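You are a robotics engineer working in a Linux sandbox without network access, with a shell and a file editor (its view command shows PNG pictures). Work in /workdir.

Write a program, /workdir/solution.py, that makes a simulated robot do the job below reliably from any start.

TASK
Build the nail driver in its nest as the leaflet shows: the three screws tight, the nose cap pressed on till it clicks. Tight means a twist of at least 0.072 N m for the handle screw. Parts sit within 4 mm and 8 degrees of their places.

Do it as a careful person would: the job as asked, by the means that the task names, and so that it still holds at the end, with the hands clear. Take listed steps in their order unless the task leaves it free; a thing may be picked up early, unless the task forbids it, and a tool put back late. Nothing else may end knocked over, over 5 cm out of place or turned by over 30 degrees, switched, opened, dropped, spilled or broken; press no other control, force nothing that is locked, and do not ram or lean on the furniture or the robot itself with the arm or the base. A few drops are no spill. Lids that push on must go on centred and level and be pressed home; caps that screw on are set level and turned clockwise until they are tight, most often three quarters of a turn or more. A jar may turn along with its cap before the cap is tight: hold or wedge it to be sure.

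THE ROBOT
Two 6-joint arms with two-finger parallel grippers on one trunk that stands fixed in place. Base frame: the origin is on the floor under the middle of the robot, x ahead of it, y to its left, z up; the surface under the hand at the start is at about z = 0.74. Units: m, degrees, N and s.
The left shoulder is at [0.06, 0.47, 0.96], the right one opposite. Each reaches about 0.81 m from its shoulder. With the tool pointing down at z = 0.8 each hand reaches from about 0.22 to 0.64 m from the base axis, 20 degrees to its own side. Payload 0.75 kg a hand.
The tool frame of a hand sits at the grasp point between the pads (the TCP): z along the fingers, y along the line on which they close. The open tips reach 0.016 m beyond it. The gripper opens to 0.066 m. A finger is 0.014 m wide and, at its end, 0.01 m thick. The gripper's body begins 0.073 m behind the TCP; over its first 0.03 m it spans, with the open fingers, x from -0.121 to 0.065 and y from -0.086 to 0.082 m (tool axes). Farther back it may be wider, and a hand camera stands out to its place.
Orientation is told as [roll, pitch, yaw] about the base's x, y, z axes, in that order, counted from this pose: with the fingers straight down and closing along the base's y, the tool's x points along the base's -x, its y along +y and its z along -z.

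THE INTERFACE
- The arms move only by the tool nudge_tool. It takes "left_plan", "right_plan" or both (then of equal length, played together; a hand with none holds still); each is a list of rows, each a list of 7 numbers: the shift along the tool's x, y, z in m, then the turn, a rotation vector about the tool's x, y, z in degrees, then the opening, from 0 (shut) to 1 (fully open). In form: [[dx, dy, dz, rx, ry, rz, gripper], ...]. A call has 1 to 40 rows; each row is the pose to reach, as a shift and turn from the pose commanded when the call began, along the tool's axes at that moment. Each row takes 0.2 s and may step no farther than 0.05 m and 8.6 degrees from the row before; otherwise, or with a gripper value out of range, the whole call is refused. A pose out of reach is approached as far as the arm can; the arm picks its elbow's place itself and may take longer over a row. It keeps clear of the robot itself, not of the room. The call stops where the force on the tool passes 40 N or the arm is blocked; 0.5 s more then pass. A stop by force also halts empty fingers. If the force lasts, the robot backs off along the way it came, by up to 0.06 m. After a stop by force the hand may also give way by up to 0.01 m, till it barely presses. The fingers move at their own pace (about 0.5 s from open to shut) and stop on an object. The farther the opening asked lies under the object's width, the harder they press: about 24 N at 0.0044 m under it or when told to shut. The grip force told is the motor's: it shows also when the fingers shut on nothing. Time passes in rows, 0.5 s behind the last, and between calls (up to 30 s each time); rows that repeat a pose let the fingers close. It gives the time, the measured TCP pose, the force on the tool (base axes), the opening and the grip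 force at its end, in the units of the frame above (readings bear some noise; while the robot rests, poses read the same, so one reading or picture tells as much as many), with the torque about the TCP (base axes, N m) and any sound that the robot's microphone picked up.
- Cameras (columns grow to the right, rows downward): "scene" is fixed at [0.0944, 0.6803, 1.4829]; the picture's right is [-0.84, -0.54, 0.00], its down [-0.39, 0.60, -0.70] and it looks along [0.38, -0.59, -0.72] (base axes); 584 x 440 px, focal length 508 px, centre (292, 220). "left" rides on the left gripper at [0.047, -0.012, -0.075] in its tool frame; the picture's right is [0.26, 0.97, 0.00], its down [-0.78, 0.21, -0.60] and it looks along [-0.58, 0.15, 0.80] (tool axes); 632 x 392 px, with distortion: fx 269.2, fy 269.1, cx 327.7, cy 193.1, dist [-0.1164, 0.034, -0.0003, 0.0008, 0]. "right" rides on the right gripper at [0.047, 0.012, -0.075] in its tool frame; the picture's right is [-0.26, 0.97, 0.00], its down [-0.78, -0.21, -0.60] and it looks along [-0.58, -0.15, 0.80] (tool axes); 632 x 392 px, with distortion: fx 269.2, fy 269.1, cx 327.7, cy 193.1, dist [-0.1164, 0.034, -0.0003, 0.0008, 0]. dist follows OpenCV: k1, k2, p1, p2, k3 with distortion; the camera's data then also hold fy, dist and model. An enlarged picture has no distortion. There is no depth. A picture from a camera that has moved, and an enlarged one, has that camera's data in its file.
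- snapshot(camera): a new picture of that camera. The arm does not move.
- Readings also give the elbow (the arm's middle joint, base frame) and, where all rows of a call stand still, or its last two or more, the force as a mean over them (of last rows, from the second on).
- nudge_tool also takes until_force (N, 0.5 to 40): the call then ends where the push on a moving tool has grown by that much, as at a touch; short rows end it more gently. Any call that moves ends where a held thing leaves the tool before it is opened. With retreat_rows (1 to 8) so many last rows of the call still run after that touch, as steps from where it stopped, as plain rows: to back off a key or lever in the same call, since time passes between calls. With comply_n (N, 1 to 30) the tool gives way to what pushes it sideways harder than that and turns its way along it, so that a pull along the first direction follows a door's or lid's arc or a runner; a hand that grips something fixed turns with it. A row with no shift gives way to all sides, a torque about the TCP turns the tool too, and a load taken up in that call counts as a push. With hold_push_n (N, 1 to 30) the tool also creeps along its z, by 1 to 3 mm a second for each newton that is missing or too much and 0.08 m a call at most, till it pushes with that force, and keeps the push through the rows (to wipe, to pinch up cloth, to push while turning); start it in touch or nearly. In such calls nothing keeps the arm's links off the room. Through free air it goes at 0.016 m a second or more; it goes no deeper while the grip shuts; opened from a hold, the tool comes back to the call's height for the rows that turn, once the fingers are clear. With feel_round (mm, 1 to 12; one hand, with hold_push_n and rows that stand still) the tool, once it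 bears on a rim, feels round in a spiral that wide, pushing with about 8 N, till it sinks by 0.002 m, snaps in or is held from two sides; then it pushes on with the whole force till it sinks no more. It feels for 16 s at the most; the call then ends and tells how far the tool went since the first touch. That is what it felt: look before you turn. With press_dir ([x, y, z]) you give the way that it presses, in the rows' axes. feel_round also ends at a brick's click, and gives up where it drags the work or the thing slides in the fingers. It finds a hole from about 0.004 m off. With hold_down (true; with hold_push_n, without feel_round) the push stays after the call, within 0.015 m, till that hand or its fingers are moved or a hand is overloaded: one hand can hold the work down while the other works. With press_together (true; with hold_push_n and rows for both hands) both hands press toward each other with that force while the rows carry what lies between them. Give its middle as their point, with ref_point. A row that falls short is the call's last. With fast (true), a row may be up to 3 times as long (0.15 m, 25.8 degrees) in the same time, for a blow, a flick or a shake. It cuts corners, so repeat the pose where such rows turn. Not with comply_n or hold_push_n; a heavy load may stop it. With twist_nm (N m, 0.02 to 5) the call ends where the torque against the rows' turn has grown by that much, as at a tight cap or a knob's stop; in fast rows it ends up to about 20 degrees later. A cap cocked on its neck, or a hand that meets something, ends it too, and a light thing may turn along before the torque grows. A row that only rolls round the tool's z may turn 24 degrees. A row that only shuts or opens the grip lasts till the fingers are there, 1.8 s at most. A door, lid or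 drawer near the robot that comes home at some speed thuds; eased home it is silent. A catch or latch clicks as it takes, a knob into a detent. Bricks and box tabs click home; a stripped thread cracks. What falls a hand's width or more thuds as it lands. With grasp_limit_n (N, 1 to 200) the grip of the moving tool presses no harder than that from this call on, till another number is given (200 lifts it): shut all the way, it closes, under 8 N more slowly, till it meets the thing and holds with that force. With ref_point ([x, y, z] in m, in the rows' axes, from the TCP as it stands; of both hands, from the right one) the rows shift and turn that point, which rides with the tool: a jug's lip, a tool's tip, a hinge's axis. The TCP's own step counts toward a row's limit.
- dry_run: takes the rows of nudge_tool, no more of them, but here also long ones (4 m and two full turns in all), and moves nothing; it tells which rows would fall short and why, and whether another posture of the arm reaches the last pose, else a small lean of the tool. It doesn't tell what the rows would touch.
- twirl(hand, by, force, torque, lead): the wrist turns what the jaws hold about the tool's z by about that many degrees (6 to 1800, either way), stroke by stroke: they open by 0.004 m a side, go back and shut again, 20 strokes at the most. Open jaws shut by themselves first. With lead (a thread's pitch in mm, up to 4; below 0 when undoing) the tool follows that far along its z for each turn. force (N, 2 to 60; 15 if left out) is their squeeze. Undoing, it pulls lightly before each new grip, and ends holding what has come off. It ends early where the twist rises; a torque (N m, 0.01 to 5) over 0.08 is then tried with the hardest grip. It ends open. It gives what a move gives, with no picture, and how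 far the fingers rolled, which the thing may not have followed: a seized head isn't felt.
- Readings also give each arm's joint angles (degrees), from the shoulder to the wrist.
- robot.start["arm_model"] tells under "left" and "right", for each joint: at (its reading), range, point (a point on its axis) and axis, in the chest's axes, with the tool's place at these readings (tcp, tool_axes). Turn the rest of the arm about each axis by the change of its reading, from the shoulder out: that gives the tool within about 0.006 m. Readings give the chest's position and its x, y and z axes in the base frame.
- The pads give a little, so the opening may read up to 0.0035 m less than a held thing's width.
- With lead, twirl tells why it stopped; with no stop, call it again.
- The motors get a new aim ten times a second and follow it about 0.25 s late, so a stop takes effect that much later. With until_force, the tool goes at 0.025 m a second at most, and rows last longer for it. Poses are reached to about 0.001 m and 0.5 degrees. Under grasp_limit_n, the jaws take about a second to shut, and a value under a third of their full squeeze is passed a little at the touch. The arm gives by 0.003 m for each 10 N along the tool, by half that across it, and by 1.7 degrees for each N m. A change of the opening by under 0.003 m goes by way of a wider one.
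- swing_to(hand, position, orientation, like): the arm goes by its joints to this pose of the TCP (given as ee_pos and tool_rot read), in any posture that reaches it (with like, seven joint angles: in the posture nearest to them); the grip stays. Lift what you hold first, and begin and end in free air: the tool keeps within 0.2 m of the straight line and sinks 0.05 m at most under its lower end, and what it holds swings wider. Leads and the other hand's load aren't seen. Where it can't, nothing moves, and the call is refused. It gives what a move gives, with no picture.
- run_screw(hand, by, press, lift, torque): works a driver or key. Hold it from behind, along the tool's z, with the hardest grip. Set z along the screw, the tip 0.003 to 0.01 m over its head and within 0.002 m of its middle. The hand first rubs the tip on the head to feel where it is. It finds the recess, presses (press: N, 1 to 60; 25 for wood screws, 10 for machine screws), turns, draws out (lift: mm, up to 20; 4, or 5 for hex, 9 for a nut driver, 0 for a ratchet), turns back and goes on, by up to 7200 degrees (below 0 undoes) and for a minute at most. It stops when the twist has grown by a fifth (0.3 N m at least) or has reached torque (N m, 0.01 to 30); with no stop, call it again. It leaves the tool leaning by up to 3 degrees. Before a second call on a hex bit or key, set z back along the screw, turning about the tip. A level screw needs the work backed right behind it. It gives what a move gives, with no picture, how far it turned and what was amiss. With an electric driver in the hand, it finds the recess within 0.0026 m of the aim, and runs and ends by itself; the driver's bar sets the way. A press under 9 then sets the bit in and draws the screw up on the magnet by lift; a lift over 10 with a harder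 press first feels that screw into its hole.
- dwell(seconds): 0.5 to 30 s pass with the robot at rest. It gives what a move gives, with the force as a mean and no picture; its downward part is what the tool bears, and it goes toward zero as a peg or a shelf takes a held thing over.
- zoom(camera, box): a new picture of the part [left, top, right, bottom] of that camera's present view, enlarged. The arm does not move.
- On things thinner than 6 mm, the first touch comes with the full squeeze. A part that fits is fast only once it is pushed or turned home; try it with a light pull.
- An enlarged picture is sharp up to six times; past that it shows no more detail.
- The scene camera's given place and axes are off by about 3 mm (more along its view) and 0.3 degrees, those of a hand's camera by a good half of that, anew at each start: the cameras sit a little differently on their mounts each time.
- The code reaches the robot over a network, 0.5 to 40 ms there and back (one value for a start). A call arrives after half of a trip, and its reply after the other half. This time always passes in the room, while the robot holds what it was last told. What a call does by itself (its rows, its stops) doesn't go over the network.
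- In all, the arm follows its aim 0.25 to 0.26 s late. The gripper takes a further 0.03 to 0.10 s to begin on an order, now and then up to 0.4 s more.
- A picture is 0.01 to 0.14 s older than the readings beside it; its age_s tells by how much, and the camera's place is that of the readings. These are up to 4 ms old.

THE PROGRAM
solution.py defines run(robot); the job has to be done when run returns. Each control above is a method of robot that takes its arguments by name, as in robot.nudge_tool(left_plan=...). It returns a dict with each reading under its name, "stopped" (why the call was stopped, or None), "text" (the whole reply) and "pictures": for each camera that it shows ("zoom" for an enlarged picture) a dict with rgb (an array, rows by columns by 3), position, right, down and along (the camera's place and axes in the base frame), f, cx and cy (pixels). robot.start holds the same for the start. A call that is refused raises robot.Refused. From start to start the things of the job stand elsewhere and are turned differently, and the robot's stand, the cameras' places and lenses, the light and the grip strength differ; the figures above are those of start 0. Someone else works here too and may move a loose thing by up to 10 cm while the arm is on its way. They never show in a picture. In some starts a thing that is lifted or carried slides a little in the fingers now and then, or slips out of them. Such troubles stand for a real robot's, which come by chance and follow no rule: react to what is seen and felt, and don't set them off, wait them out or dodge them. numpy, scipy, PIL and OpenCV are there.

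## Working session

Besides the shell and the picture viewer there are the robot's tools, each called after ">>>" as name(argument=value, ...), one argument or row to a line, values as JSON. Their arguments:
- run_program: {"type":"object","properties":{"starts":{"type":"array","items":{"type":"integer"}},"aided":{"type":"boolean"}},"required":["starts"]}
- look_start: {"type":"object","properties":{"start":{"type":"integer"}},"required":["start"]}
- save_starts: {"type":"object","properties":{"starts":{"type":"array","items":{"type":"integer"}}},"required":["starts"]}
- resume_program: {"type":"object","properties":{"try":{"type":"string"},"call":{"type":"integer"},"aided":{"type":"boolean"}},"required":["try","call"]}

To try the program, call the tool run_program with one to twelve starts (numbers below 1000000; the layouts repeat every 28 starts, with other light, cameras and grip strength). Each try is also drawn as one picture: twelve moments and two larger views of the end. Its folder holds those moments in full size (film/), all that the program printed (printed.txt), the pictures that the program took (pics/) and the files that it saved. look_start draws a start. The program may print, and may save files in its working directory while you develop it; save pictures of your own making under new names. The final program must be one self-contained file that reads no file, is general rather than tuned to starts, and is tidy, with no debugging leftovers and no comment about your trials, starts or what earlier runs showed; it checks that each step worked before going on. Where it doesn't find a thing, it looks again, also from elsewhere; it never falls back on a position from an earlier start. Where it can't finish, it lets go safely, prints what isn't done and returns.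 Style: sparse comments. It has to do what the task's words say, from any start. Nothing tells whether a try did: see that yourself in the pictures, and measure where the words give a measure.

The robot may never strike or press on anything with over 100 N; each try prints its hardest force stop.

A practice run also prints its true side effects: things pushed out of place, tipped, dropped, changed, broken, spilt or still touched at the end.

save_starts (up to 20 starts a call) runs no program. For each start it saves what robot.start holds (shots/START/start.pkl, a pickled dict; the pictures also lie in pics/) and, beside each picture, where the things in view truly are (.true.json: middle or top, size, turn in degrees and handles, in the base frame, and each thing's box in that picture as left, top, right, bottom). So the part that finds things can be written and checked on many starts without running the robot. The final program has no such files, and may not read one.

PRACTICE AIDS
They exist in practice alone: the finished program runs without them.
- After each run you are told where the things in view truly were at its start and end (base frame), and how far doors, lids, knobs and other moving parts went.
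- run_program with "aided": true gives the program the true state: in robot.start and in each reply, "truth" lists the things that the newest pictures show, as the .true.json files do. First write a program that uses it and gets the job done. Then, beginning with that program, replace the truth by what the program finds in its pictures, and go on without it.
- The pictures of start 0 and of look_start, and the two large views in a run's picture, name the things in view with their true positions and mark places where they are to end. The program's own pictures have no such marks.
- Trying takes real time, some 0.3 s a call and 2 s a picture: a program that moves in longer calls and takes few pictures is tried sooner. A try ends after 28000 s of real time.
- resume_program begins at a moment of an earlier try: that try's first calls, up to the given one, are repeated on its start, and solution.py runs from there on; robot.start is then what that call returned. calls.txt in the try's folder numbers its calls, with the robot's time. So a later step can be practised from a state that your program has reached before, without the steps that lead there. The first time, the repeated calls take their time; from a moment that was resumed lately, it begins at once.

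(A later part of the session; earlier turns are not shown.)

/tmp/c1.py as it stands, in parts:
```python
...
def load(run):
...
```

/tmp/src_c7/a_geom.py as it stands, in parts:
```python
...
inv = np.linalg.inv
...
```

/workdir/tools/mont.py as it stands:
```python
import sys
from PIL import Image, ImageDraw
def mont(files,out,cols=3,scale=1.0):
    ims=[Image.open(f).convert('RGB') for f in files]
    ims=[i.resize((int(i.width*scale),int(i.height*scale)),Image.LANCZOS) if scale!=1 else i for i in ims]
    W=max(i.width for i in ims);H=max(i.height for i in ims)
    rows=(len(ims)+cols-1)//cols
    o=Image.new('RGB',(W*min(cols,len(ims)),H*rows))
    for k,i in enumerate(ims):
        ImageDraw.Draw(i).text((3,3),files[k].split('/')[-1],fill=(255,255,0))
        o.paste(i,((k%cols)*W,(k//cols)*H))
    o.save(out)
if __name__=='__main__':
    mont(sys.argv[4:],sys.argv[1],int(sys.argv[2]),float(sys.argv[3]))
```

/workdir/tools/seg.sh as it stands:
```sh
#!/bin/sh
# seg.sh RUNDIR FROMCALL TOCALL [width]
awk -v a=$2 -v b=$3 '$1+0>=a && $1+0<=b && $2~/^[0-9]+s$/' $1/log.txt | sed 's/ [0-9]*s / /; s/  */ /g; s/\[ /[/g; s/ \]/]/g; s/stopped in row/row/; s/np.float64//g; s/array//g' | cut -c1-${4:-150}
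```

```bash
cd /workdir; tools/seg.sh runs/035_start89 1060 1250 170 | grep -v align; tools/seg.sh runs/035_start89 510 830 150 | grep -v "^[0-9]* STOP" | head -130
```

```text
1060 press 6 [-4.3 -0.6 3.59] B[6. 5.] z0 sz-0 ax[-0.03, -0.03] turn -5630 yaw 147 (['stops so far: 32, the hardest at 40 N'], [5.2, 3.0, -5.4]) [0.32, -0.24, 0.19]
1062 rise left 0.67 [-0.13 -0.28 -0.53] T[1, -1, -1] t0 y147.0
1074 aim left [-0.86 -0.67 8.85] B[0. 0.] z10 sz-0 ax[-0.01, -0.01] turn -5664 yaw 147
1076 peck [-1.12 -1.18 -0.33] B[0. 0.] z2 sz-0 ax[-0.01, -0.01] turn -5664 yaw 147
1078 press 6 [-0.53 -1.68 1.06] B[0. 0.] z1 sz-0 ax[-0.01, -0.01] turn -6076 yaw 146 (['stops so far: 32, the hardest at 40 N'], [-5.5, -7.6, -5.7]) [0.2, 0.17, 0.28]
1080 press 7 [-0.78 -4.9 1.36] B[0. 0.] z1 sz-0 ax[-0.02, 0.0] turn -7241 yaw 146 (['stops so far: 32, the hardest at 40 N'], [-3.7, -4.1, -5.3]) [0.62, -0.02, 0.2]
1082 rise left 0.69 [-0.11 -0.24 -0.5] T[0, -1, -1] t0 y147.0
1092 aim left [-0.58 0.18 8.74] B[0. -1.] z10 sz-0 ax[-0.01, -0.01] turn -7241 yaw 147
1094 peck [-0.09 -1.1 -0.05] B[1. 0.] z2 sz-0 ax[-0.01, -0.01] turn -7241 yaw 146
1096 press 6 [-5.58 0.61 2.88] B[7. 1.] z0 sz-0 ax[-0.03, -0.02] turn -7950 yaw 147 (['stops so far: 32, the hardest at 40 N'], [4.2, 0.6, -4.9]) [0.2, -0.19, 0.09]
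1098 rise left 0.74 [-0.12 -0.32 -0.56] T[1, -1, -1] t0 y147.0
1108 aim left [0.9 -0.67 8.06] B[1. -1.] z9 sz-0 ax[-0.01, -0.01] turn -7989 yaw 147
1110 peck [-0.9 -2.39 -2.26] B[3. 1.] z4 sz-0 ax[-0.01, -0.01] turn -7989 yaw 147
1112 press 6 [-5.08 -0.92 3.87] B[7. 2.] z0 sz-0 ax[-0.03, -0.02] turn -8549 yaw 147 (['stops so far: 32, the hardest at 40 N'], [-0.1, -3.7, -5.9]) [0.32, -0.17, 0.21]
1114 rise left 0.28 [-0.05 0.13 6.76] T[0, 0, -1] t0 y147.0
1125 aim left [-0.28 1.52 7.95] B[0. 1.] z9 sz-0 ax[0.0, 0.0] turn -8584 yaw 147
1127 peck [-0.35 -2.54 -1.89] B[1. 2.] z3 sz-0 ax[0.0, -0.01] turn -8584 yaw 147
1129 press 6 [-5.04 -0.13 3.53] B[7. 3.] z0 sz-0 ax[-0.01, -0.02] turn -9628 yaw 147 (['stops so far: 32, the hardest at 40 N'], [2.8, 0.2, -8.2]) [0.25, -0.21, 0.19]
1131 rise left 0.34 [-0.24 -0.32 5.76] T[0, 0, -1] t0 y147.0
1141 aim left [-0.34 1.29 9.86] B[0. 1.] z11 sz-0 ax[0.01, 0.0] turn -9671 yaw 147
1143 peck [-1.26 -2.46 -1.35] B[2. 3.] z4 sz-0 ax[-0.01, -0.02] turn -9671 yaw 147
1145 press 6 [-5.08 0.92 3.82] B[7. 3.] z0 sz-0 ax[-0.02, -0.03] turn -10308 yaw 147 (['stops so far: 32, the hardest at 40 N'], [-0.1, -2.8, -6.1]) [0.16, -0.16, 0.16]
1147 rise left 0.36 [-0.23 -0.98 -0.01] T[0, 0, -1] t0 y147.0
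1159 aim left [-0.16 0.89 7.3] B[0. 1.] z8 sz-0 ax[0.0, 0.0] turn -10338 yaw 147
1161 peck [-1.61 -2.31 -1.22] B[2. 3.] z4 sz-0 ax[-0.01, -0.02] turn -10338 yaw 147
1163 press 6 [-4.16 0.18 4.46] B[6. 4.] z0 sz-0 ax[-0.02, -0.03] turn -10886 yaw 147 (['stops so far: 32, the hardest at 40 N'], [1.9, 0.0, -8.7]) [0.32, -0.3, 0.09]
1165 rise left 0.41 [-0.28 -0.99 -0.35] T[0, 0, -1] t0 y147.0
1176 aim left [1.08 0.85 8.42] B[1. 1.] z9 sz-0 ax[0.01, 0.0] turn -10926 yaw 147
1178 peck [-2.12 -1.63 -1.68] B[2. 2.] z4 sz-0 ax[0.0, -0.02] turn -10926 yaw 147
1180 press 6 [-3.79 -0.16 3.56] B[7. 2.] z0 sz-0 ax[-0.01, -0.03] turn -11573 yaw 147 (['stops so far: 32, the hardest at 40 N'], [1.1, -1.0, -6.1]) [0.2, -0.21, 0.18]
1182 rise left 0.36 [-0.25 -1.07 0.05] T[0, 0, -1] t0 y147.0
1201 aim left [0.8 0.28 7.87] B[1. 0.] z9 sz-0 ax[0.0, -0.01] turn -11611 yaw 147
1203 peck [1.04 -1.61 -0.48] B[1. 1.] z2 sz-0 ax[0.0, -0.02] turn -11611 yaw 147
1205 press 6 [-0.66 -2.14 0.48] B[0. 0.] z1 sz-0 ax[0.01, 0.0] turn -12097 yaw 146 (['stops so far: 32, the hardest at 40 N'], [1.5, 0.4, -6.2]) [0.43, -0.05, 0.17]
1207 press 7 [-1.05 -4.95 1.02] B[0. 0.] z2 sz-0 ax[0.01, 0.0] turn -13316 yaw 146 (['stops so far: 32, the hardest at 40 N'], [-3.4, -4.5, -4.9]) [0.57, -0.04, 0.17]
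1209 rise left 0.93 [-0.09 -0.17 -0.6] T[1, -1, -1] t0 y146.0
1222 aim left [-0.32 -0.49 7.46] B[0. 0.] z8 sz-0 ax[-0.01, -0.01] turn -13316 yaw 146
1224 peck [0.06 -0.99 -0.06] B[-1. 1.] z3 sz-0 ax[-0.01, -0.01] turn -13316 yaw 146
1226 press 6 [-0.5 -2.18 0.95] B[0. 0.] z2 sz-0 ax[-0.01, 0.0] turn -13839 yaw 144 (['stops so far: 32, the hardest at 40 N'], [-0.8, -2.6, -6.0]) [0.19, 0.1, 0.2]
1228 press 7 [-0.62 -5.04 2.59] B[0. 0.] z1 sz-0 ax[-0.01, 0.01] turn -15168 yaw 144 (['stops so far: 32, the hardest at 40 N'], [0.3, 0.2, -5.0]) [0.22, 0.2, 0.22]
1230 Traceback (most recent call last):
1239 put back [0.16 -0.31 10.58] [0.9] [1.25 0.04 -0.76 -0.18 -2.13 0.07] B[39. -356.] z16 sz4 ax[-0.01, 0.0] turn -15195 yaw -172
1241 put back [-1.46 -0.27 0.22] B[40. -355.] z-34 sz4 ax[-0.02, 0.0] turn -15195 yaw -172
1244 UNDONE ['the cap is not in its place', 'a screw is not tight', 'a screw is not tight', 'a screw is not tight']
1244 FINAL pegged half T[0, 0, 0] t0 y-90.0
1244 FINAL tube T[0, 1, 0] t90 y-179.0
1244 FINAL buffer T[0, 1, -1] t90 y180.0
1244 FINAL ram T[10, 1, 0] t89 y-176.0
1244 FINAL ram spring T[6, 1, -1] t90 y-1.0
1244 FINAL button spring T[29, 8, -13] t90 y4.0
1244 FINAL button T[0, 1, 0] t2 y-90.0
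1244 FINAL drilled half T[0, 0, 0] t0 y-90.0
1244 FINAL screw T[0, 0, -1] t0 y143.0
1244 FINAL screw T[0, 1, 4] t0 y-172.0
1244 FINAL screw T[0, 1, 4] t0 y24.0
1244 FINAL cap T[4, 173, -4] t90 y7.0
510 TRUTH ram spring True True T[2, 1, -1] t90 y1.0
510 CHECKPOINT button_spring
510 PLAN button spring ('right', 1.51, 6, 2.8, ([0.26, 0. , -0.97]), ([0.26, 0.09, -0.96]))
513 sight button spring 0.00 [0. 0. 0. 0. -0. -0.]
513 LOST button spring [([0.575, -0.214, 0.753], 90, 7.0)]
513 FIND button spring [571.57 -212.69 752.5]
526 PLAN button spring ('right', 1.51, 6, 2.8, ([0.26, 0. , -0.97]), ([0.26, 0.09, -0.96]))
528 sight button spring 0.73 [-0.59 0.63 -2.18 -0.06 0.19 -0.03]
541 pick miss [-1.71 -0.35 1.32] width 8.0
543 lifted [0.39] [0. -0. -0. -0. 0. 0.]
547 over left [0.69 0.81] [5.89 1.68 -0. -0.07 7.97 0.29]
554 align [-1.29 -0.3 1.12] [0.47 0.72] [0.79 0.06 -0.62 -0.01 -1.91 0.06]
557 align [3.99 -0.08 -1.29] [0.67 0.77] [4.15 0.47 -1.22 0.05 2.19 0.5]
564 align [4.56 -0.52 -2.1] [0.65 0.63] [2.46 -0.5 0.35 -0.15 -4.58 -0.65]
571 align [0.45 -1.21 -0.48] [0.38 0.62] [0.08 0. 0.39 0.01 -0.19 -0.01]
574 align [3.18 -0.24 -0.29] [0.68 0.63] [2.86 0.36 0.04 -0.15 3.74 1.46]
577 step 0 [0.04 -1.1 -4.46] high 4.4 4.5 [0.23 0.5] [-0.09 0.01 -0.13 -0. 0.01 0.05] T[17, 0, 4] t83 y-13.0
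580 step 1 [1.18 0.9 -1.71] high 0.6 2.9 [0.56 0.35] [0.87 -0.06 0.58 -0. 7.31 -0.29] T[17, -1, 0] t84 y-13.0
585 check button spring 0 [0. 0.85] [0.43 0.3 0.35 0.42 0.29 0.32 0.14 0.3] [-1.05 -0.82 -0.31 0.03 0.13 0.11] T[16, 0, -3] t90 y2.0
586 TRUTH button spring True True T[16, 0, -3] t90 y2.0
586 CHECKPOINT button
586 PLAN button ('left', 1.41, 6, 0.0, ([0.34, 0. , -0.94]), ([0.34, 0. , -0.94]))
590 sight button 0.63 [0.7 -0.35 -0.33 0. -0.01 0.6]
600 pick miss [0.14 0.55 0.95] width 18.4
602 lifted [0.79] [-3.02 -0.13 -0.04 0.25 -1.42 -0.37]
607 over right [0.85 0.47] [0.06 0.03 -0.05 -0.24 0.06 -0.36]
614 align [0.55 2.1 1.12] [0.79 0.58] [-0.02 -0.09 0.02 -0.16 -0.27 -0.3]
617 align [0.35 1.01 0.7] [0.81 0.5] [0.06 -0.11 -0.16 -0.05 0.71 -0.1]
621 align [-0.66 0.28 0.73] [0.79 0.57] [0.09 -0.03 -0.18 -0.03 0.18 0.3]
624 step 0 [0.07 -1.19 0.8] high -0.9 -0.7 [0.82 0.55] [-0.07 0.13 0.2 -0.07 -0.33 0.09] T[3, 1, 9] t1 y-90.0
627 step 0 [-0.14 1.01 0.89] high -1.0 -0.7 [0.85 0.58] [-0.04 0.05 0.02 -0.13 -0.3 -0.3] T[-1, -1, 9] t2 y-90.0
630 step 0 [-3.56 -0.72 -8.31] high 8.0 8.6 [0.79 0.73] [0.11 -0.11 -0.29 0.08 0.47 0.34] T[3, 0, 9] t2 y-90.0
633 step 1 [-5.13 -1.7 -8.38] high 8.2 8.6 [0.83 0.59] [0.48 -0. -0.17 -0.62 0.09 -0.12] T[4, 1, 9] t2 y-90.0
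636 step 2 [-5.09 -3.43 -7.86] high 7.6 8.3 [0.86 0.59] [-0.46 -0.04 -0.17 0.86 -1.64 -0.17] T[4, 3, 8] t2 y-90.0
642 align [-0.63 0.43 0.33] [0.86 0.55] [0.03 -0.11 0.01 0.03 -0.09 0.15]
645 step 0 [0.59 0.73 0.95] high -1.1 -0.8 [0.84 0.57] [0.08 0.05 -0.05 -0.14 -0.14 0.37] T[2, -1, 8] t0 y-90.0
648 step 0 [-0.78 -0.4 -0.12] high -0.1 0.3 [0.86 0.57] [-0.07 0.08 0.15 -0.16 0.1 -0.56] T[0, 0, 10] t1 y-90.0
651 step 0 [-2.42 -1.54 -7.96] high 7.8 8.1 [0.8 0.59] [-0.11 0.01 0.02 -0.03 -0.17 0.] T[2, 1, 8] t2 y-90.0
654 step 1 [-5.46 -2.45 -7.99] high 7.8 8.2 [0.84 0.54] [-0.05 0.04 -0.09 -0.42 -1.09 -0.05] T[5, 2, 8] t2 y-90.0
657 step 2 [-4.99 -2. -7.77] high 7.5 8.1 [0.9 0.54] [-0.03 -0.12 -0.28 0.34 -1.45 -0.2] T[5, 2, 8] t2 y-90.0
663 align [0.02 -0.09 -0.99] [0.88 0.64] [0.52 0.03 -0.64 -1.74 1.86 -0.09]
666 step 0 [-0.02 0.54 1.02] high -1.1 -1.0 [0.92 0.65] [0.02 -0.05 -0.09 0.15 0.28 -0.26] T[3, -1, 8] t3 y-90.0
669 step 0 [-0.29 0.89 1.14] high -1.6 -0.6 [0.91 0.59] [-0.43 0.06 0.65 0.54 -1.9 -0.19] T[-1, -1, 8] t3 y-90.0
672 step 0 [-3.67 -0.22 -7.84] high 7.5 8.1 [0.82 0.51] [-0.12 -0.12 0.08 0.68 -0.39 0.42] T[3, 0, 8] t2 y-91.0
675 step 1 [-4.36 -1.78 -8.2] high 7.6 8.7 [0.83 0.62] [0.02 0.08 -0.1 0.64 0.07 0.39] T[4, 2, 9] t2 y-91.0
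678 step 2 [-3.33 -1.85 -8.08] high 7.7 8.3 [0.83 0.59] [0.03 0.04 0.11 -0.07 -0.21 0.17] T[3, 2, 8] t1 y-91.0
683 align [-0.37 0.26 -0.12] [0.89 0.62] [0.17 -0.14 -0.22 0.16 0.42 -0.09]
686 step 0 [-0.26 0.26 0.84] high -1.0 -0.6 [0.81 0.57] [-0.04 0.1 0.09 -0.47 -0.16 -0.04] T[4, -1, 8] t0 y-91.0
689 step 0 [-0.16 0.04 0.71] high -0.8 -0.6 [0.88 0.56] [-0.07 -0.05 0.06 0.05 -0.06 0.01] T[0, 0, 9] t1 y-91.0
692 step 0 [-2.36 -1.36 -8.61] high 7.6 9.5 [0.9 0.59] [0.51 -0.05 -0.59 0.16 2.58 0.13] T[2, 1, 8] t1 y-90.0
695 step 1 [-6.69 -1.17 -7.75] high 7.4 8.2 [0.91 0.47] [-0.51 0.15 0.54 0.1 -1.9 0.44] T[6, 1, 8] t2 y-90.0
698 step 2 [-5.46 -3.44 -7.87] high 7.6 8.2 [0.9 0.56] [-0.09 -0.13 -0.18 0.23 -1.86 -0.49] T[5, 3, 8] t2 y-90.0
702 align [0.56 0.08 0.21] [0.84 0.6] [0.35 -0.01 -0.26 -0.34 1.95 -0.17]
705 step 0 [-0.64 1.26 -0.21] high 0.1 0.3 [0.85 0.51] [0.27 -0.11 -0.49 0.17 0.58 -0.08] T[4, -1, 9] t3 y-91.0
708 step 0 [0.01 -0.17 -0.22] high 0.1 0.4 [0.88 0.63] [0.25 0.01 -0.17 0.07 0.73 -0.17] T[-1, 0, 9] t3 y-91.0
711 step 0 [-3.44 -1.33 -8.46] high 8.2 8.7 [0.85 0.58] [-0.17 0.09 0.22 -0.51 -0.55 -0.16] T[2, 1, 8] t3 y-91.0
714 step 1 [-6.6 -2.54 -8.48] high 7.9 8.9 [0.87 0.6] [0.15 -0.15 -0.27 0.54 0.64 0.2] T[6, 2, 8] t3 y-91.0
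717 step 2 [-5.5 -1.58 -8.05] high 7.7 8.3 [0.86 0.59] [-0.44 0.1 0.5 -0.23 -1.09 0.23] T[5, 2, 8] t3 y-91.0
721 align [-0.67 0.07 -0.11] [0.83 0.7] [0.14 0.06 0. -0.21 0.18 0.08]
724 step 0 [1.2 1.6 0.99] high -1.2 -0.8 [0.91 0.61] [0.02 -0.05 -0.14 0.07 -0.6 0.5] T[3, -1, 8] t4 y-90.0
727 step 0 [-0.48 0.01 -0.08] high -0.1 0.3 [0.86 0.64] [0.03 -0.01 0.03 0.45 0.58 -0.12] T[0, 0, 9] t3 y-90.0
730 step 0 [-3.21 -2.6 -7.33] high 7.1 7.6 [0.92 0.6] [-0.14 0.05 0.13 -0.32 -0.9 0.13] T[3, 2, 7] t3 y-90.0
733 step 1 [-0.76 -0.79 -0.21] high -0.2 0.6 [0.81 0.61] [0.31 -0.13 -0.39 0.29 1.37 0.] T[0, 1, 0] t2 y-90.0
738 check button 0 [0.64 0.72] [0.68 0.37 0.31 0.41 0.5 0.41 0.35 0.31] [-0.63 -0.63 -0.59 0.11 -0.05 0.01] T[-1, -1, 0] t0 y-91.0
739 TRUTH button True True T[-1, -1, 0] t0 y-91.0
739 CHECKPOINT drilled_half
739 PLAN drilled half ('left', 1.78, 6, 0.0, ([-0.17, 0. , -0.98]), ([-0.17, 0. , -0.98]))
741 sight drilled half 0.96 [0.32 0.27 -0.41 0.01 -0.18 -0.19]
744 pick miss [0.42 -0.96 0.24] width 39.8
746 lifted [0.91] [0.47 0.25 0.2 0.06 -0.13 -0.14]
751 over right [0.84 0.8] [-0.18 -0.38 0.31 0.29 0.08 -0.07]
759 align [-0.76 -1.49 -3.84] [0.85 0.78] [0.04 -0.03 -0.02 0.09 -0.03 0.05]
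766 align [1.27 -2.27 0.66] [0.85 0.83] [0.02 -0.02 -0.06 -0.17 0.09 -0.04]
774 align [-0.42 -0.59 -2.28] [0.85 0.79] [0.03 -0.01 -0.06 -0.05 0.03 -0.03]
781 align [1.04 -0.7 -1.24] [0.84 0.79] [0.01 -0.02 -0.04 0.01 0.02 0.]
788 align [-0.93 -1.78 -1.34] [0.82 0.82] [0.01 0.01 0.02 0.02 -0.03 -0.]
791 step 0 [-1.71 -0.26 -8.42] high 6.7 9.6 [0.84 0.78] [0.08 -0. 0.12 0.45 -0.28 0.02] T[2, 0, 8] t1 y-90.0
795 step 1 [-1.34 -2.74 -8.39] high 6.5 9.5 [0.83 0.77] [-0.05 0.03 -0.18 1. -1.38 0.14] T[2, 2, 9] t1 y-90.0
799 step 2 [-1.21 -2.46 -6.71] high 5.3 8.5 [0.85 0.74] [0.03 -0.01 -0.1 0.28 1.13 -0.05] T[2, 2, 7] t2 y-89.0
809 align [-2.2 -1.15 -3.11] [0.83 0.76] [-0.01 -0.07 -0.19 -0.4 0.16 -0.06]
814 align [0.51 -0.02 -0.31] [0.82 0.81] [-0.1 -0.01 0.02 -0.24 -0.19 0.03]
817 step 0 [-0.61 0.47 -1.17] high 0.7 1.7 [0.84 0.64] [-0.28 0.08 0.33 -0.09 -0.14 0.14] T[0, 0, 1] t0 y-90.0
821 step 1 [0.05 0.31 -0.76] high 0.7 0.8 [0.85 0.79] [0.36 -0.11 -0.74 -0.05 0.62 -0.16] T[0, 0, 1] t0 y-90.0
826 check drilled half 0 [0.66 0.85] [0.76] [-0.12 -0.03 0.27 0.06 0.2 0.18] T[0, 0, 1] t0 y-90.0
827 TRUTH drilled half True True T[0, 0, 1] t0 y-90.0
827 CHECKPOINT screw0
827 PLAN screw ('right', 1.31, 6, 4.0, ([-0.17, 0. , -0.98]), ([-0.17, 0. , -0.98]))
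830 sight screw 0.80 [0.57 0.16 0.14 0.09 0.01 -0.09]
```

```bash
cd /workdir/runs/035_start89; ls v05[2-8]*.png | tr '\n' ' '; cd /workdir; python3 tools/mont.py /tmp/m.png 3 0.8 $(ls runs/035_start89/v0528*.png | tail -1) runs/035_start89/v0543*.png runs/035_start89/v0547*.png runs/035_start89/v0574*.png runs/035_start89/v0585*.png
```

```text
v0528_167.png v0543_168.png v0546_169.png v0547_170.png v0553_171.png v0554_172.png v0556_173.png v0557_174.png v0563_175.png v0564_176.png v0570_177.png v0571_178.png v0573_179.png v0574_180.png v0576_181.png v0577_182.png v0579_183.png v0580_184.png v0582_185.png v0585_186.png v0585_187.png 
```

View /tmp/m.png

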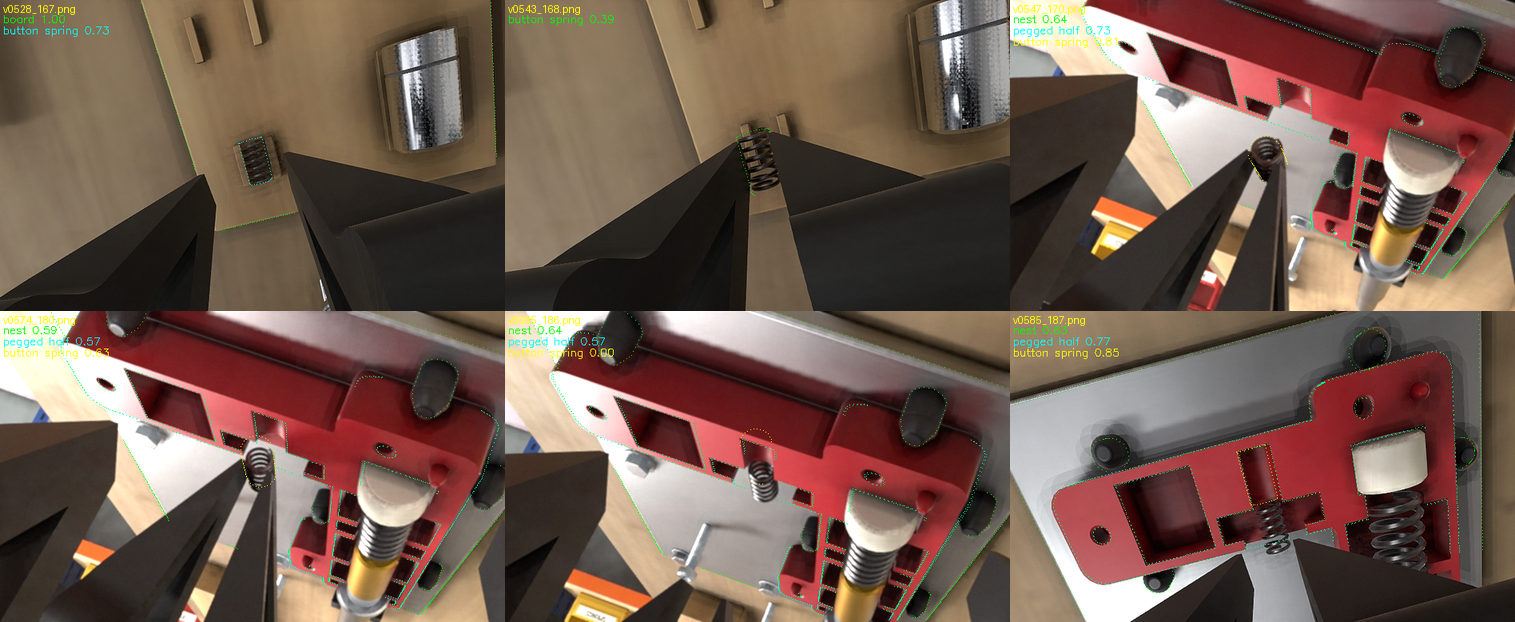

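```bash
cd /workdir; python3 tools/mont.py /tmp/m.png 2 1.2 runs/035_start89/v0543*.png runs/035_start89/v0546*.png runs/035_start89/v0556*.png runs/035_start89/v0573*.png; cat src/c_view.py
```

```text
# ---------------------------------------------------------------- pictures

def agreement(fall, looks):
    """How well the falls of log RGB (points, colours, rows, columns) across edge points agree with their looks."""
    shown = np.einsum('ncvu,nc->nvu', fall, np.float32(looks[:, :3]))
    shown, plain = shown / (abs(shown) + 0.08), looks[:, 3] > 0
    contrast = np.sqrt(np.einsum('ncvu,ncvu->nvu', fall[plain], fall[plain]))
    shown[plain] += contrast / (contrast + 0.16) * (1 - np.maximum(shown[plain], 0))
    return shown


class View:
    """An undistorted picture, the camera's believed pose and what is known to block its sight."""

    def __init__(self, picture, pose, blockers=()):
        self.rgb = np.ascontiguousarray(picture['rgb'])
        self.soft = cv2.GaussianBlur(self.rgb.astype(np.float32), (0, 0), 0.7) + 10
        self.f, self.centre = picture['f'], np.array([picture['cx'], picture['cy']]) - 0.5
        self.size = np.array(self.rgb.shape[1::-1])
        self.pose = pose
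        self.blockers = []
        for shape, T in blockers:
            uv = self.project(apply(T, shape.corners))
            self.blockers.append((shape, inv(T) @ pose, uv.min(axis=0) - 5, uv.max(axis=0) + 5))

    def pixels(self, P):
        """Pixels of points given in the camera's frame."""
        return self.centre + self.f * P[..., :2] / np.maximum(P[..., 2:], 1e-3)

    def project(self, P):
        return self.pixels(apply(inv(self.pose), P))

    def on_level(self, pixel, z):
        ray = np.r_[(pixel - self.centre) / self.f, 1] @ self.pose[:3, :3].T
        return self.pose[:3, 3] + ray * (z - self.pose[2, 3]) / ray[2]

    def sample(self, pixels):
        pixels = np.float32(pixels)
        return cv2.remap(self.soft, pixels[..., 0], pixels[..., 1], cv2.INTER_LINEAR, borderMode=cv2.BORDER_REPLICATE)

    def free(self, P, subject=None):
        """Which points of the camera's frame are in the picture and not hidden by anything but the subject."""
        uv = self.pixels(P)
        ok = (P[:, 2] > 0.02) & (uv > 2).all(axis=1) & (uv < self.size - 3).all(axis=1)
        for shape, back, low, high in self.blockers:
            behind = ok & (uv > low).all(axis=1) & (uv < high).all(axis=1)
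            if shape is not subject and behind.any():
                nearer = P[behind] - 5 * MM * unit(P[behind])
                ok[behind] = ~shape.hides(back[:3, 3], apply(back, nearer), 0.7 * MM)
        return ok

    def edges(self, shape, T, gap=5):
        """Edge points of the shape at T (camera's frame), their pixels, outward normals and looks."""
        step, rows = gap * np.clip(apply(T, shape.corners)[:, 2].mean(), 0.07, 3) / self.f, []
        for member, M in shape.members:
            line = member.edges(T @ M, step)
            line = line[self.free(apply(T @ M, line[:, :3]), member)]
            rows.append(np.c_[apply(M, line[:, :3]), line[:, 3:6] @ M[:3, :3].T, line[:, 6:]])
        rows = np.vstack(rows)
        uv = self.pixels(apply(T, rows[:, :3]))
        along = unit(self.pixels(apply(T, rows[:, :3] + 1e-4 * rows[:, 3:6])) - uv)
        return rows[:, :3], uv, np.c_[-along[:, 1], along[:, 0]], rows[:, 6:]

    def strength(self, uv, normals, looks, offsets):
        """How well an edge shows at each offset along each normal."""
        at = uv[:, None] + offsets[..., None] * normals[:, None]
        inner, outer = self.sample(at - normals[:, None]), self.sample(at + normals[:, None])
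        fall, light = np.log(inner / outer), (inner + outer).sum(axis=2)
        shown, plain = np.einsum('nkc,nc->nk', fall, looks[:, :3]), looks[:, 3:]
        shown = np.where((shown.max(axis=1, keepdims=True) < 0.09) & (plain > 0), plain * norm(fall, axis=2), shown)
        return shown * light / light.mean(axis=1, keepdims=True)

    def fit(self, shape, pose, cov, reach=8, start=None):
        """Fits the shape's edges, with `pose` and `cov` as the prior.

        Gives the pose, its covariance and the share of the edges that were found.
        """
        prior, weight = inv(self.pose) @ pose, inv(cov)
        T = prior if start is None else inv(self.pose) @ start
        for wide in np.geomspace(reach, 2.5, 6):
            P, uv, normals, looks = self.edges(shape, T)
            if len(P) < 8:
                return pose, cov, 0.0
            offsets = np.arange(-np.ceil(wide) - 1, np.ceil(wide) + 1.1, 0.5)
            s = self.strength(uv, normals, looks, offsets)
            before, peak, after = s[:, :-2], s[:, 1:-1], s[:, 2:]
            merit = np.sqrt(np.maximum(peak, 0)) * (peak >= before) * (peak > after)
            pick = np.arange(len(P)), np.argmax(merit * np.exp(-(offsets[1:-1] / wide) ** 2), axis=1)
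            bend = np.maximum(2 * peak[pick] - before[pick] - after[pick], 1e-6)
            found = offsets[1:-1][pick[1]] + np.clip(0.25 * (after[pick] - before[pick]) / bend, -.5, .5)
            trust = np.clip((merit[pick] ** 2 - 0.02) / 0.08, 0, 1)
            goal = uv + found[:, None] * normals
            for _ in range(4):
                seen = apply(T, P)
                miss = np.sum((goal - self.pixels(seen)) * normals, axis=1)
                slope = np.c_[normals, -np.sum(normals * seen[:, :2], axis=1) / seen[:, 2]] * self.f / seen[:, 2:]
                slope = slope @ T[:3, :3]
                J = np.c_[slope, np.cross(P, slope)]
                w = trust / (1 + (miss / (0.3 * wide)) ** 2) ** 2 / max(2.0, len(P) / 60)
                info = weight + J.T @ (w[:, None] * J)
                T = T @ twist(np.linalg.solve(info, J.T @ (w * miss) - weight @ untwist(inv(prior) @ T)))
        return self.pose @ T, inv(info), float(np.mean(trust * (abs(miss) < 1.3)))

    def search(self, shape, poses, reach):
        """Slides each pose across the picture by up to `reach` pixels; gives the best one and where it slid to."""
        blur = max(1.0, reach / 14)
        n = int(reach / blur)
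        corners = np.clip(self.project(np.vstack([apply(T, shape.corners) for T in poses])), 0, self.size)
        near = 1 - 0.1 * np.sum((np.mgrid[-n:n + 1, -n:n + 1] / max(n, 1)) ** 2, axis=0)
        low = np.int32(np.clip(corners.min(axis=0) - reach - 4, 0, self.size - 8 * blur))
        high = np.int32(np.clip(corners.max(axis=0) + reach + 4, low + 8 * blur, self.size))
        crop = self.soft[low[1]:high[1], low[0]:high[0]]
        small = cv2.GaussianBlur(np.log(cv2.resize(crop, None, fx=1 / blur, fy=1 / blur, interpolation=cv2.INTER_AREA)), (0, 0), 0.8)
        slopes = np.array([cv2.split(cv2.Sobel(small, -1, *d, ksize=1, scale=-0.5)) for d in ((1, 0), (0, 1))])
        slopes = np.pad(slopes, [(0, 0)] * 2 + [(n + 1, n + 2)] * 2)
        windows = np.lib.stride_tricks.sliding_window_view(slopes, (2 * n + 1,) * 2, (2, 3))
        results, gap = [], max(2.5 * blur, np.ptp(corners, axis=0).max() / 50)
        for pose in poses:
            T = inv(self.pose) @ pose
            P, uv, normals, looks = self.edges(shape, T, gap)
            u, v = (np.int32((uv - low + 0.5) / blur) + 1).T
            fall = np.einsum('dcnvu,nd->ncvu', windows[:, :, v, u], np.float32(normals))
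            score = agreement(fall, looks).sum(axis=0) * near
            v, u = np.unravel_index(np.argmax(score), score.shape)
            T[:2, 3] += np.array([u - n, v - n]) * blur * (apply(T, P)[:, 2].mean() if len(P) else 0) / self.f
            results.append((score.max() / (len(uv) + 10), pose, self.pose @ T))
        return max(results, key=lambda r: r[0])[1:]

    def sees(self, shape, pose):
        """The share of the shape's edges that are in sight."""
        T = inv(self.pose) @ pose
        if not self.free(apply(T, shape.corners), shape).any():
            return 0.0
        rows = shape.edges(T, np.ptp(shape.corners) / 20)
        return self.free(apply(T, rows[:, :3]), shape).sum() / max(len(rows), 1)

    def track(self, shape, poses, cov, reach):
        """Finds the shape within `reach` mm of one of these poses."""
        T = inv(self.pose) @ poses[0]
        depths = apply(T, self.edges(shape, T, 12)[0])[:, 2]
        depth = max(depths.mean() if len(depths) else 0.2, 0.05)
        view = self.shrunk(5 * depth / (shape.grain * self.f)) if shape.grain * self.f > 5 * depth else self
        pixels = reach * MM * view.f / depth
        pose, start = view.search(shape, poses, pixels)
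        return view.fit(shape, pose, cov, max(5, pixels / 8), start)

    def shrunk(self, scale):
        rgb = cv2.resize(self.rgb, None, fx=scale, fy=scale, interpolation=cv2.INTER_AREA)
        cx, cy = (self.centre + 0.5) * scale
        return View(dict(rgb=rgb, f=self.f * scale, cx=cx, cy=cy), self.pose,
                    [(shape, self.pose @ inv(back)) for shape, back, _, _ in self.blockers])

    def covered(self, solids):
        """The pixels that (solid, pose before the camera) pairs cover."""
        mask = np.zeros(self.rgb.shape[:2], np.float32)
        for solid, T in solids:
            seen = apply(T, solid.corners)
            if seen[:, 2].max() > 0.02:
                seen[:, 2] = np.maximum(seen[:, 2], 0.01)
                cv2.fillConvexPoly(mask, cv2.convexHull(np.int32(self.pixels(seen))), 1)
        return mask

    def clear(self):
        """The pixels that show nothing known, bare surfaces aside."""
        known = [(solid, inv(back)) for shape, back, _, _ in self.blockers for solid in shape.solids[shape.surfaces:]]
        return 1 - cv2.dilate(self.covered(known), np.ones((7, 7)))
```

View /tmp/m.png

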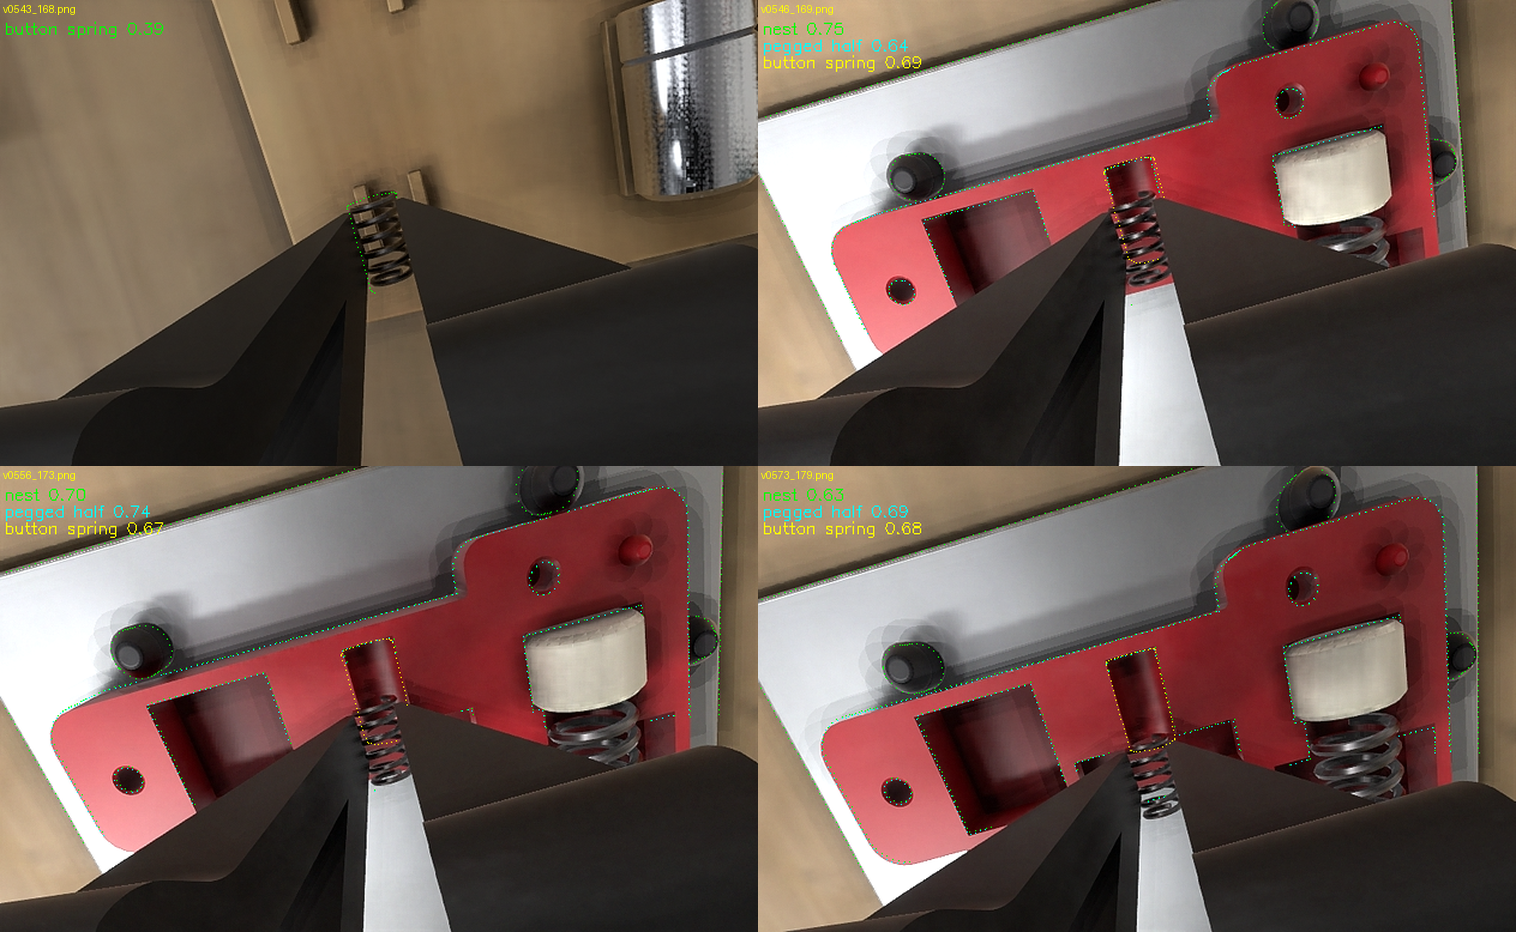

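```bash
cd /workdir; cat src/b_shape.py; cat tools/vdev.py
```

```text
# ---------------------------------------------------------------- shapes (in mm)

# How a thing's edge shows: weights on log RGB that fall on going outward, and on any contrast where that fails.
ANY, LIGHT, DARK = (0, 0, 0, .5), (.3, .5, .2, 0), (-.3, -.5, -.2, 0)
BLACK, STEEL, METAL = (-1.7, -.25, 1.45, 0), (-1.3, 0, .7, 0), (-1.5, 0, 1.5, .5)
GREY, GOLD, RED, GREEN = (-1.5, 0, 1.5, 0), (.6, .4, -1, 0), (1, -.7, -.3, 0), (-1, 1, 0, 0)
WOOD, PAD = (.8, .4, -.6, 0), (.3, -.8, .2, 0)


class Solid:
    """A convex body."""

    def __init__(self, corners, look=None):
        self.corners = np.asarray(corners, float) * MM
        self.planes = np.unique(ConvexHull(self.corners).equations.round(7), axis=0)
        self.look, self.centre = look, self.corners.mean(axis=0)
        self.radius = norm(self.corners - self.centre, axis=1).max() + MM

    def hides(self, eye, P, margin):
        sight, centre = P - eye, self.centre - eye
        aside = centre @ centre - (sight @ centre) ** 2 / np.einsum('ij,ij->i', sight, sight)
        near = aside < (self.radius + margin) ** 2
        if near.any():
            normals, offsets = self.planes[:, :3], self.planes[:, 3] - margin
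            start, slope = normals @ eye + offsets, sight[near] @ normals.T + 1e-15
            t = -start / slope
            near[near] = np.where(slope < 0, t, 0).max(axis=1) < np.where(slope > 0, t, 1).min(axis=1, initial=1)
        return near

    def cloud(self, step):
        points = [self.corners]
        for a, b, c in self.corners[ConvexHull(self.corners).simplices]:
            n = int(max(norm(b - a), norm(c - a), norm(c - b)) / step) + 1
            u, v = np.array(np.triu_indices(n + 1))[..., None] / n
            points.append(a + u * (b - a) + (1 - v) * (c - a))
        points = np.vstack(points)
        return points[np.unique(np.round(points / (0.7 * step)), axis=0, return_index=True)[1]]

    def top(self, T, xy):
        """The height of the body at T over these places; 0 beside it."""
        normals = self.planes[:, :3] @ T[:3, :3].T
        rise = np.where(abs(normals[:, 2]) < 1e-6, 1e-6, normals[:, 2])
        z = (normals @ T[:3, 3] - self.planes[:, 3] - xy @ normals[:, :2].T) / rise
        upper = z[..., rise > 0].min(axis=-1)
        return upper * (upper >= z[..., rise < 0].max(axis=-1))


class Rim:
    """An edge line; it runs anticlockwise round its face, seen from outside."""

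    def __init__(self, points, facing=Z, look=ANY, closed=True):
        points = np.asarray(points, float) * MM
        self.points = np.vstack([points, points[:1]]) if closed else points
        self.facing, self.look = np.asarray(facing, float), look


class Shape:
    """Solids, of which the first `surfaces` may bear other things, with more edge lines and with hollows.

    Detail finer than `grain`, such as a spring's coils, is not modelled.
    """

    def __init__(self, solids, rims=(), hollows=(), surfaces=0, grain=0.0):
        self.solids, self.rims, self.hollows = list(solids), list(rims), list(hollows)
        self.surfaces, self.grain = surfaces, grain * MM
        self.corners = np.vstack([s.corners for s in self.solids])
        self.middle = (self.corners.min(axis=0) + self.corners.max(axis=0)) / 2
        self.members = [(self, np.eye(4))]

    def hides(self, eye, P, margin):
        return np.any([s.hides(eye, P, margin) for s in self.solids], axis=0)

    def cloud(self, step):
        """Points on the solids' surfaces, about `step` mm apart."""
        return np.vstack([s.cloud(step * MM) for s in self.solids])

    def edges(self, T, step):
        """Visible edge points, their directions and looks, with the shape at T before a camera."""
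        eye = inv(T)[:3, 3]
        rows = [np.zeros((0, 10))]
        rows += [dotted(r.points, r.look, step) for r in self.rims if (eye - r.points[0]) @ r.facing > 0]
        for s in self.solids:
            seen = apply(T, s.corners)
            if s.look and seen[:, 2].min() > 0.01:
                ring = cv2.convexHull(np.float32(seen[:, :2] / seen[:, 2:]), clockwise=True, returnPoints=False)[:, 0]
                line = dotted(s.corners[np.append(ring, ring[0])], s.look, step)
                for other in self.solids:
                    if other is not s and other.look == s.look and norm(other.centre - s.centre) < other.radius + s.radius:
                        line = line[~other.hides(eye, 2 * line[:, :3] - eye, -0.2 * MM)]
                rows.append(line)
        rows = np.vstack(rows)
        return rows[~self.hides(eye, rows[:, :3], -0.2 * MM)]


class Group:
    """Shapes that are looked for together, from (shape, pose) pairs."""

    def __init__(self, members):
        self.members, self.grain = members, 0.0
        self.corners = np.vstack([apply(T, shape.corners) for shape, T in members])
        self.middle = self.corners.mean(axis=0)


def dotted(line, look, step):
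    parts = np.diff(line, axis=0)
    ends = np.cumsum(norm(parts, axis=1))
    at = np.arange(step / 2, ends[-1], step)
    k = np.searchsorted(ends, at)
    along = unit(parts[k])
    return np.hstack([line[k + 1] - along * (ends[k] - at)[:, None], along, np.tile(look, (len(at), 1))])


def circle(centre, radius, axis=Z, n=24):
    a = np.arange(n)[:, None] * 2 * np.pi / n
    u = unit(np.cross(axis, (0.6, 0.8, 0.01)))
    return np.asarray(centre) + radius * (np.cos(a) * u + np.sin(a) * np.cross(axis, u))


def lathe(profile, look=None, axis=X, at=(0, 0, 0)):
    return Solid(np.vstack([circle(at + s * axis, r, axis) for s, r in profile]), look)


def block(xs, ys, zs, look=None):
    return Solid(list(itertools.product(xs, ys, zs)), look)


def slab(xs, ys, zs, radii, bevels, look):
    """A block with rounded upright edges and bevels below and above."""
    def ring(inset, z):
        (x0, x1), (y0, y1) = np.array([xs, ys]) + (inset, -inset)
        return level(rounded(np.c_[(x0, x1, x1, x0), (y0, y0, y1, y1), radii]), z)
    return Solid(np.vstack([ring(bevels[0], zs[0]), ring(0, zs[0] + bevels[0]),
                            ring(0, zs[1] - bevels[1]), ring(bevels[1], zs[1])]), look)


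def level(points, z):
    return np.c_[points, np.full(len(points), z)]


def rounded(corners):
    """An outline from (x, y, corner radius) rows."""
    corners, out = np.array(corners, float), []
    for before, (*at, r), after in zip(np.roll(corners, 1, 0), corners, np.roll(corners, -1, 0)):
        u, v = unit(before[:2] - at), unit(after[:2] - at)
        for a in np.linspace(0, np.pi / 2, 6 if r else 1):
            out.append(at + r * (u * (1 - np.sin(a)) + v * (1 - np.cos(a))))
    return np.array(out)

exec(open('/workdir/tools/sdev.py').read())
BB=Bench(Stub())
def loadview(f):
    r=pickle.load(open(f,'rb'));bl=[]
    for n,T in r['blockers']:
        bl.append((BB.part(n).shape if isinstance(n,str) else (PALM if n>70 else fingers(n)),T))
    v=View(dict(rgb=cv2.imdecode(r['rgb'],1),f=r['f'],cx=r['centre'][0]+.5,cy=r['centre'][1]+.5),r['pose'],bl)
    v.rec=r;return v
def rawview(f):
    j=json.load(open(f.replace('.png','.json')));j=j.get('camera',j) if isinstance(j.get('camera'),dict) else j
    p=dict(j,rgb=cv2.imread(f)[...,::-1].copy());return View(p,campose(p))
```

```bash
cd /workdir; cat > /tmp/s1.py <<'E'
import pickle,glob,collections,sys
C=collections.defaultdict(list)
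for f in sorted(glob.glob('runs/03[0-5]_*/v*.pkl')):
    try: r=pickle.load(open(f,'rb'))
    except Exception: continue
    for n,p,s in r['fits']:
        if 'spring' in n: C[n].append((f,round(float(s),2),round(r['f'])))
pickle.dump(dict(C),open('/tmp/springviews.pkl','wb'))
for n,L in C.items():
    print(n,len(L),collections.Counter(x[0].split('/')[1] for x in L))
E
python3 /tmp/s1.py; df -h /workdir | tail -1; du -sh runs
```

```text
ram spring 680 Counter({'035_start95': 235, '035_start84': 101, '035_start89': 77, '035_start88': 62, '035_start91': 50, '035_start103': 43, '035_start97': 36, '035_start93': 26, '035_start105': 18, '031_start58': 17, '035_start100': 15})
button spring 47 Counter({'035_start89': 22, '031_start58': 13, '035_start100': 12})
/dev/vda        252G  6.1G   76G   8% /
4.5G	runs
```

```bash
cd /workdir; cat > /tmp/s2.py <<'E'
import pickle,sys,cv2,numpy as np
C=pickle.load(open('/tmp/springviews.pkl','rb'))
def crop(f,name,L):
    r=pickle.load(open(f,'rb'));im=cv2.imdecode(r['rgb'],1)[...,::-1]
    p=[p for n,p,s in r['fits'] if n==name][-1];T=np.linalg.inv(r['pose'])@p
    c=r['centre']+r['f']*T[:2,3]/T[2,3];h=r['f']*L/1000/T[2,3]
    M=np.array([[110/h,0,110-c[0]*110/h],[0,110/h,110-c[1]*110/h]])
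    o=cv2.warpAffine(np.ascontiguousarray(im),M,(220,220),flags=cv2.INTER_CUBIC)
    o=np.clip(o*min(2.2,110/np.median(im[...,2])),0,255).astype(np.uint8)
    cv2.putText(o,f.split('start')[1][:-8]+' %.1f'%(r['f']/T[2,3]/1000),(2,12),0,.4,(0,255,255),1);return o
out=[]
for name,L,n in(('ram spring',28,21),('button spring',14,14)):
    by={}
    for f,s,_ in C[name]: by.setdefault(f.split('/')[1],[]).append(f)
    fs=[]
    for k,v in by.items(): fs+=v[:2]+v[3:4] if name[0]=='r' else v[1:4]+v[-2:]
    out+=[crop(f,name,L) for f in fs[:n]]
while len(out)%7: out.append(out[0]*0)
cv2.imwrite('/tmp/m.png',np.vstack([np.hstack(out[i:i+7]) for i in range(0,len(out),7)]))
E
python3 /tmp/s2.py
```

```text
(no output)
```

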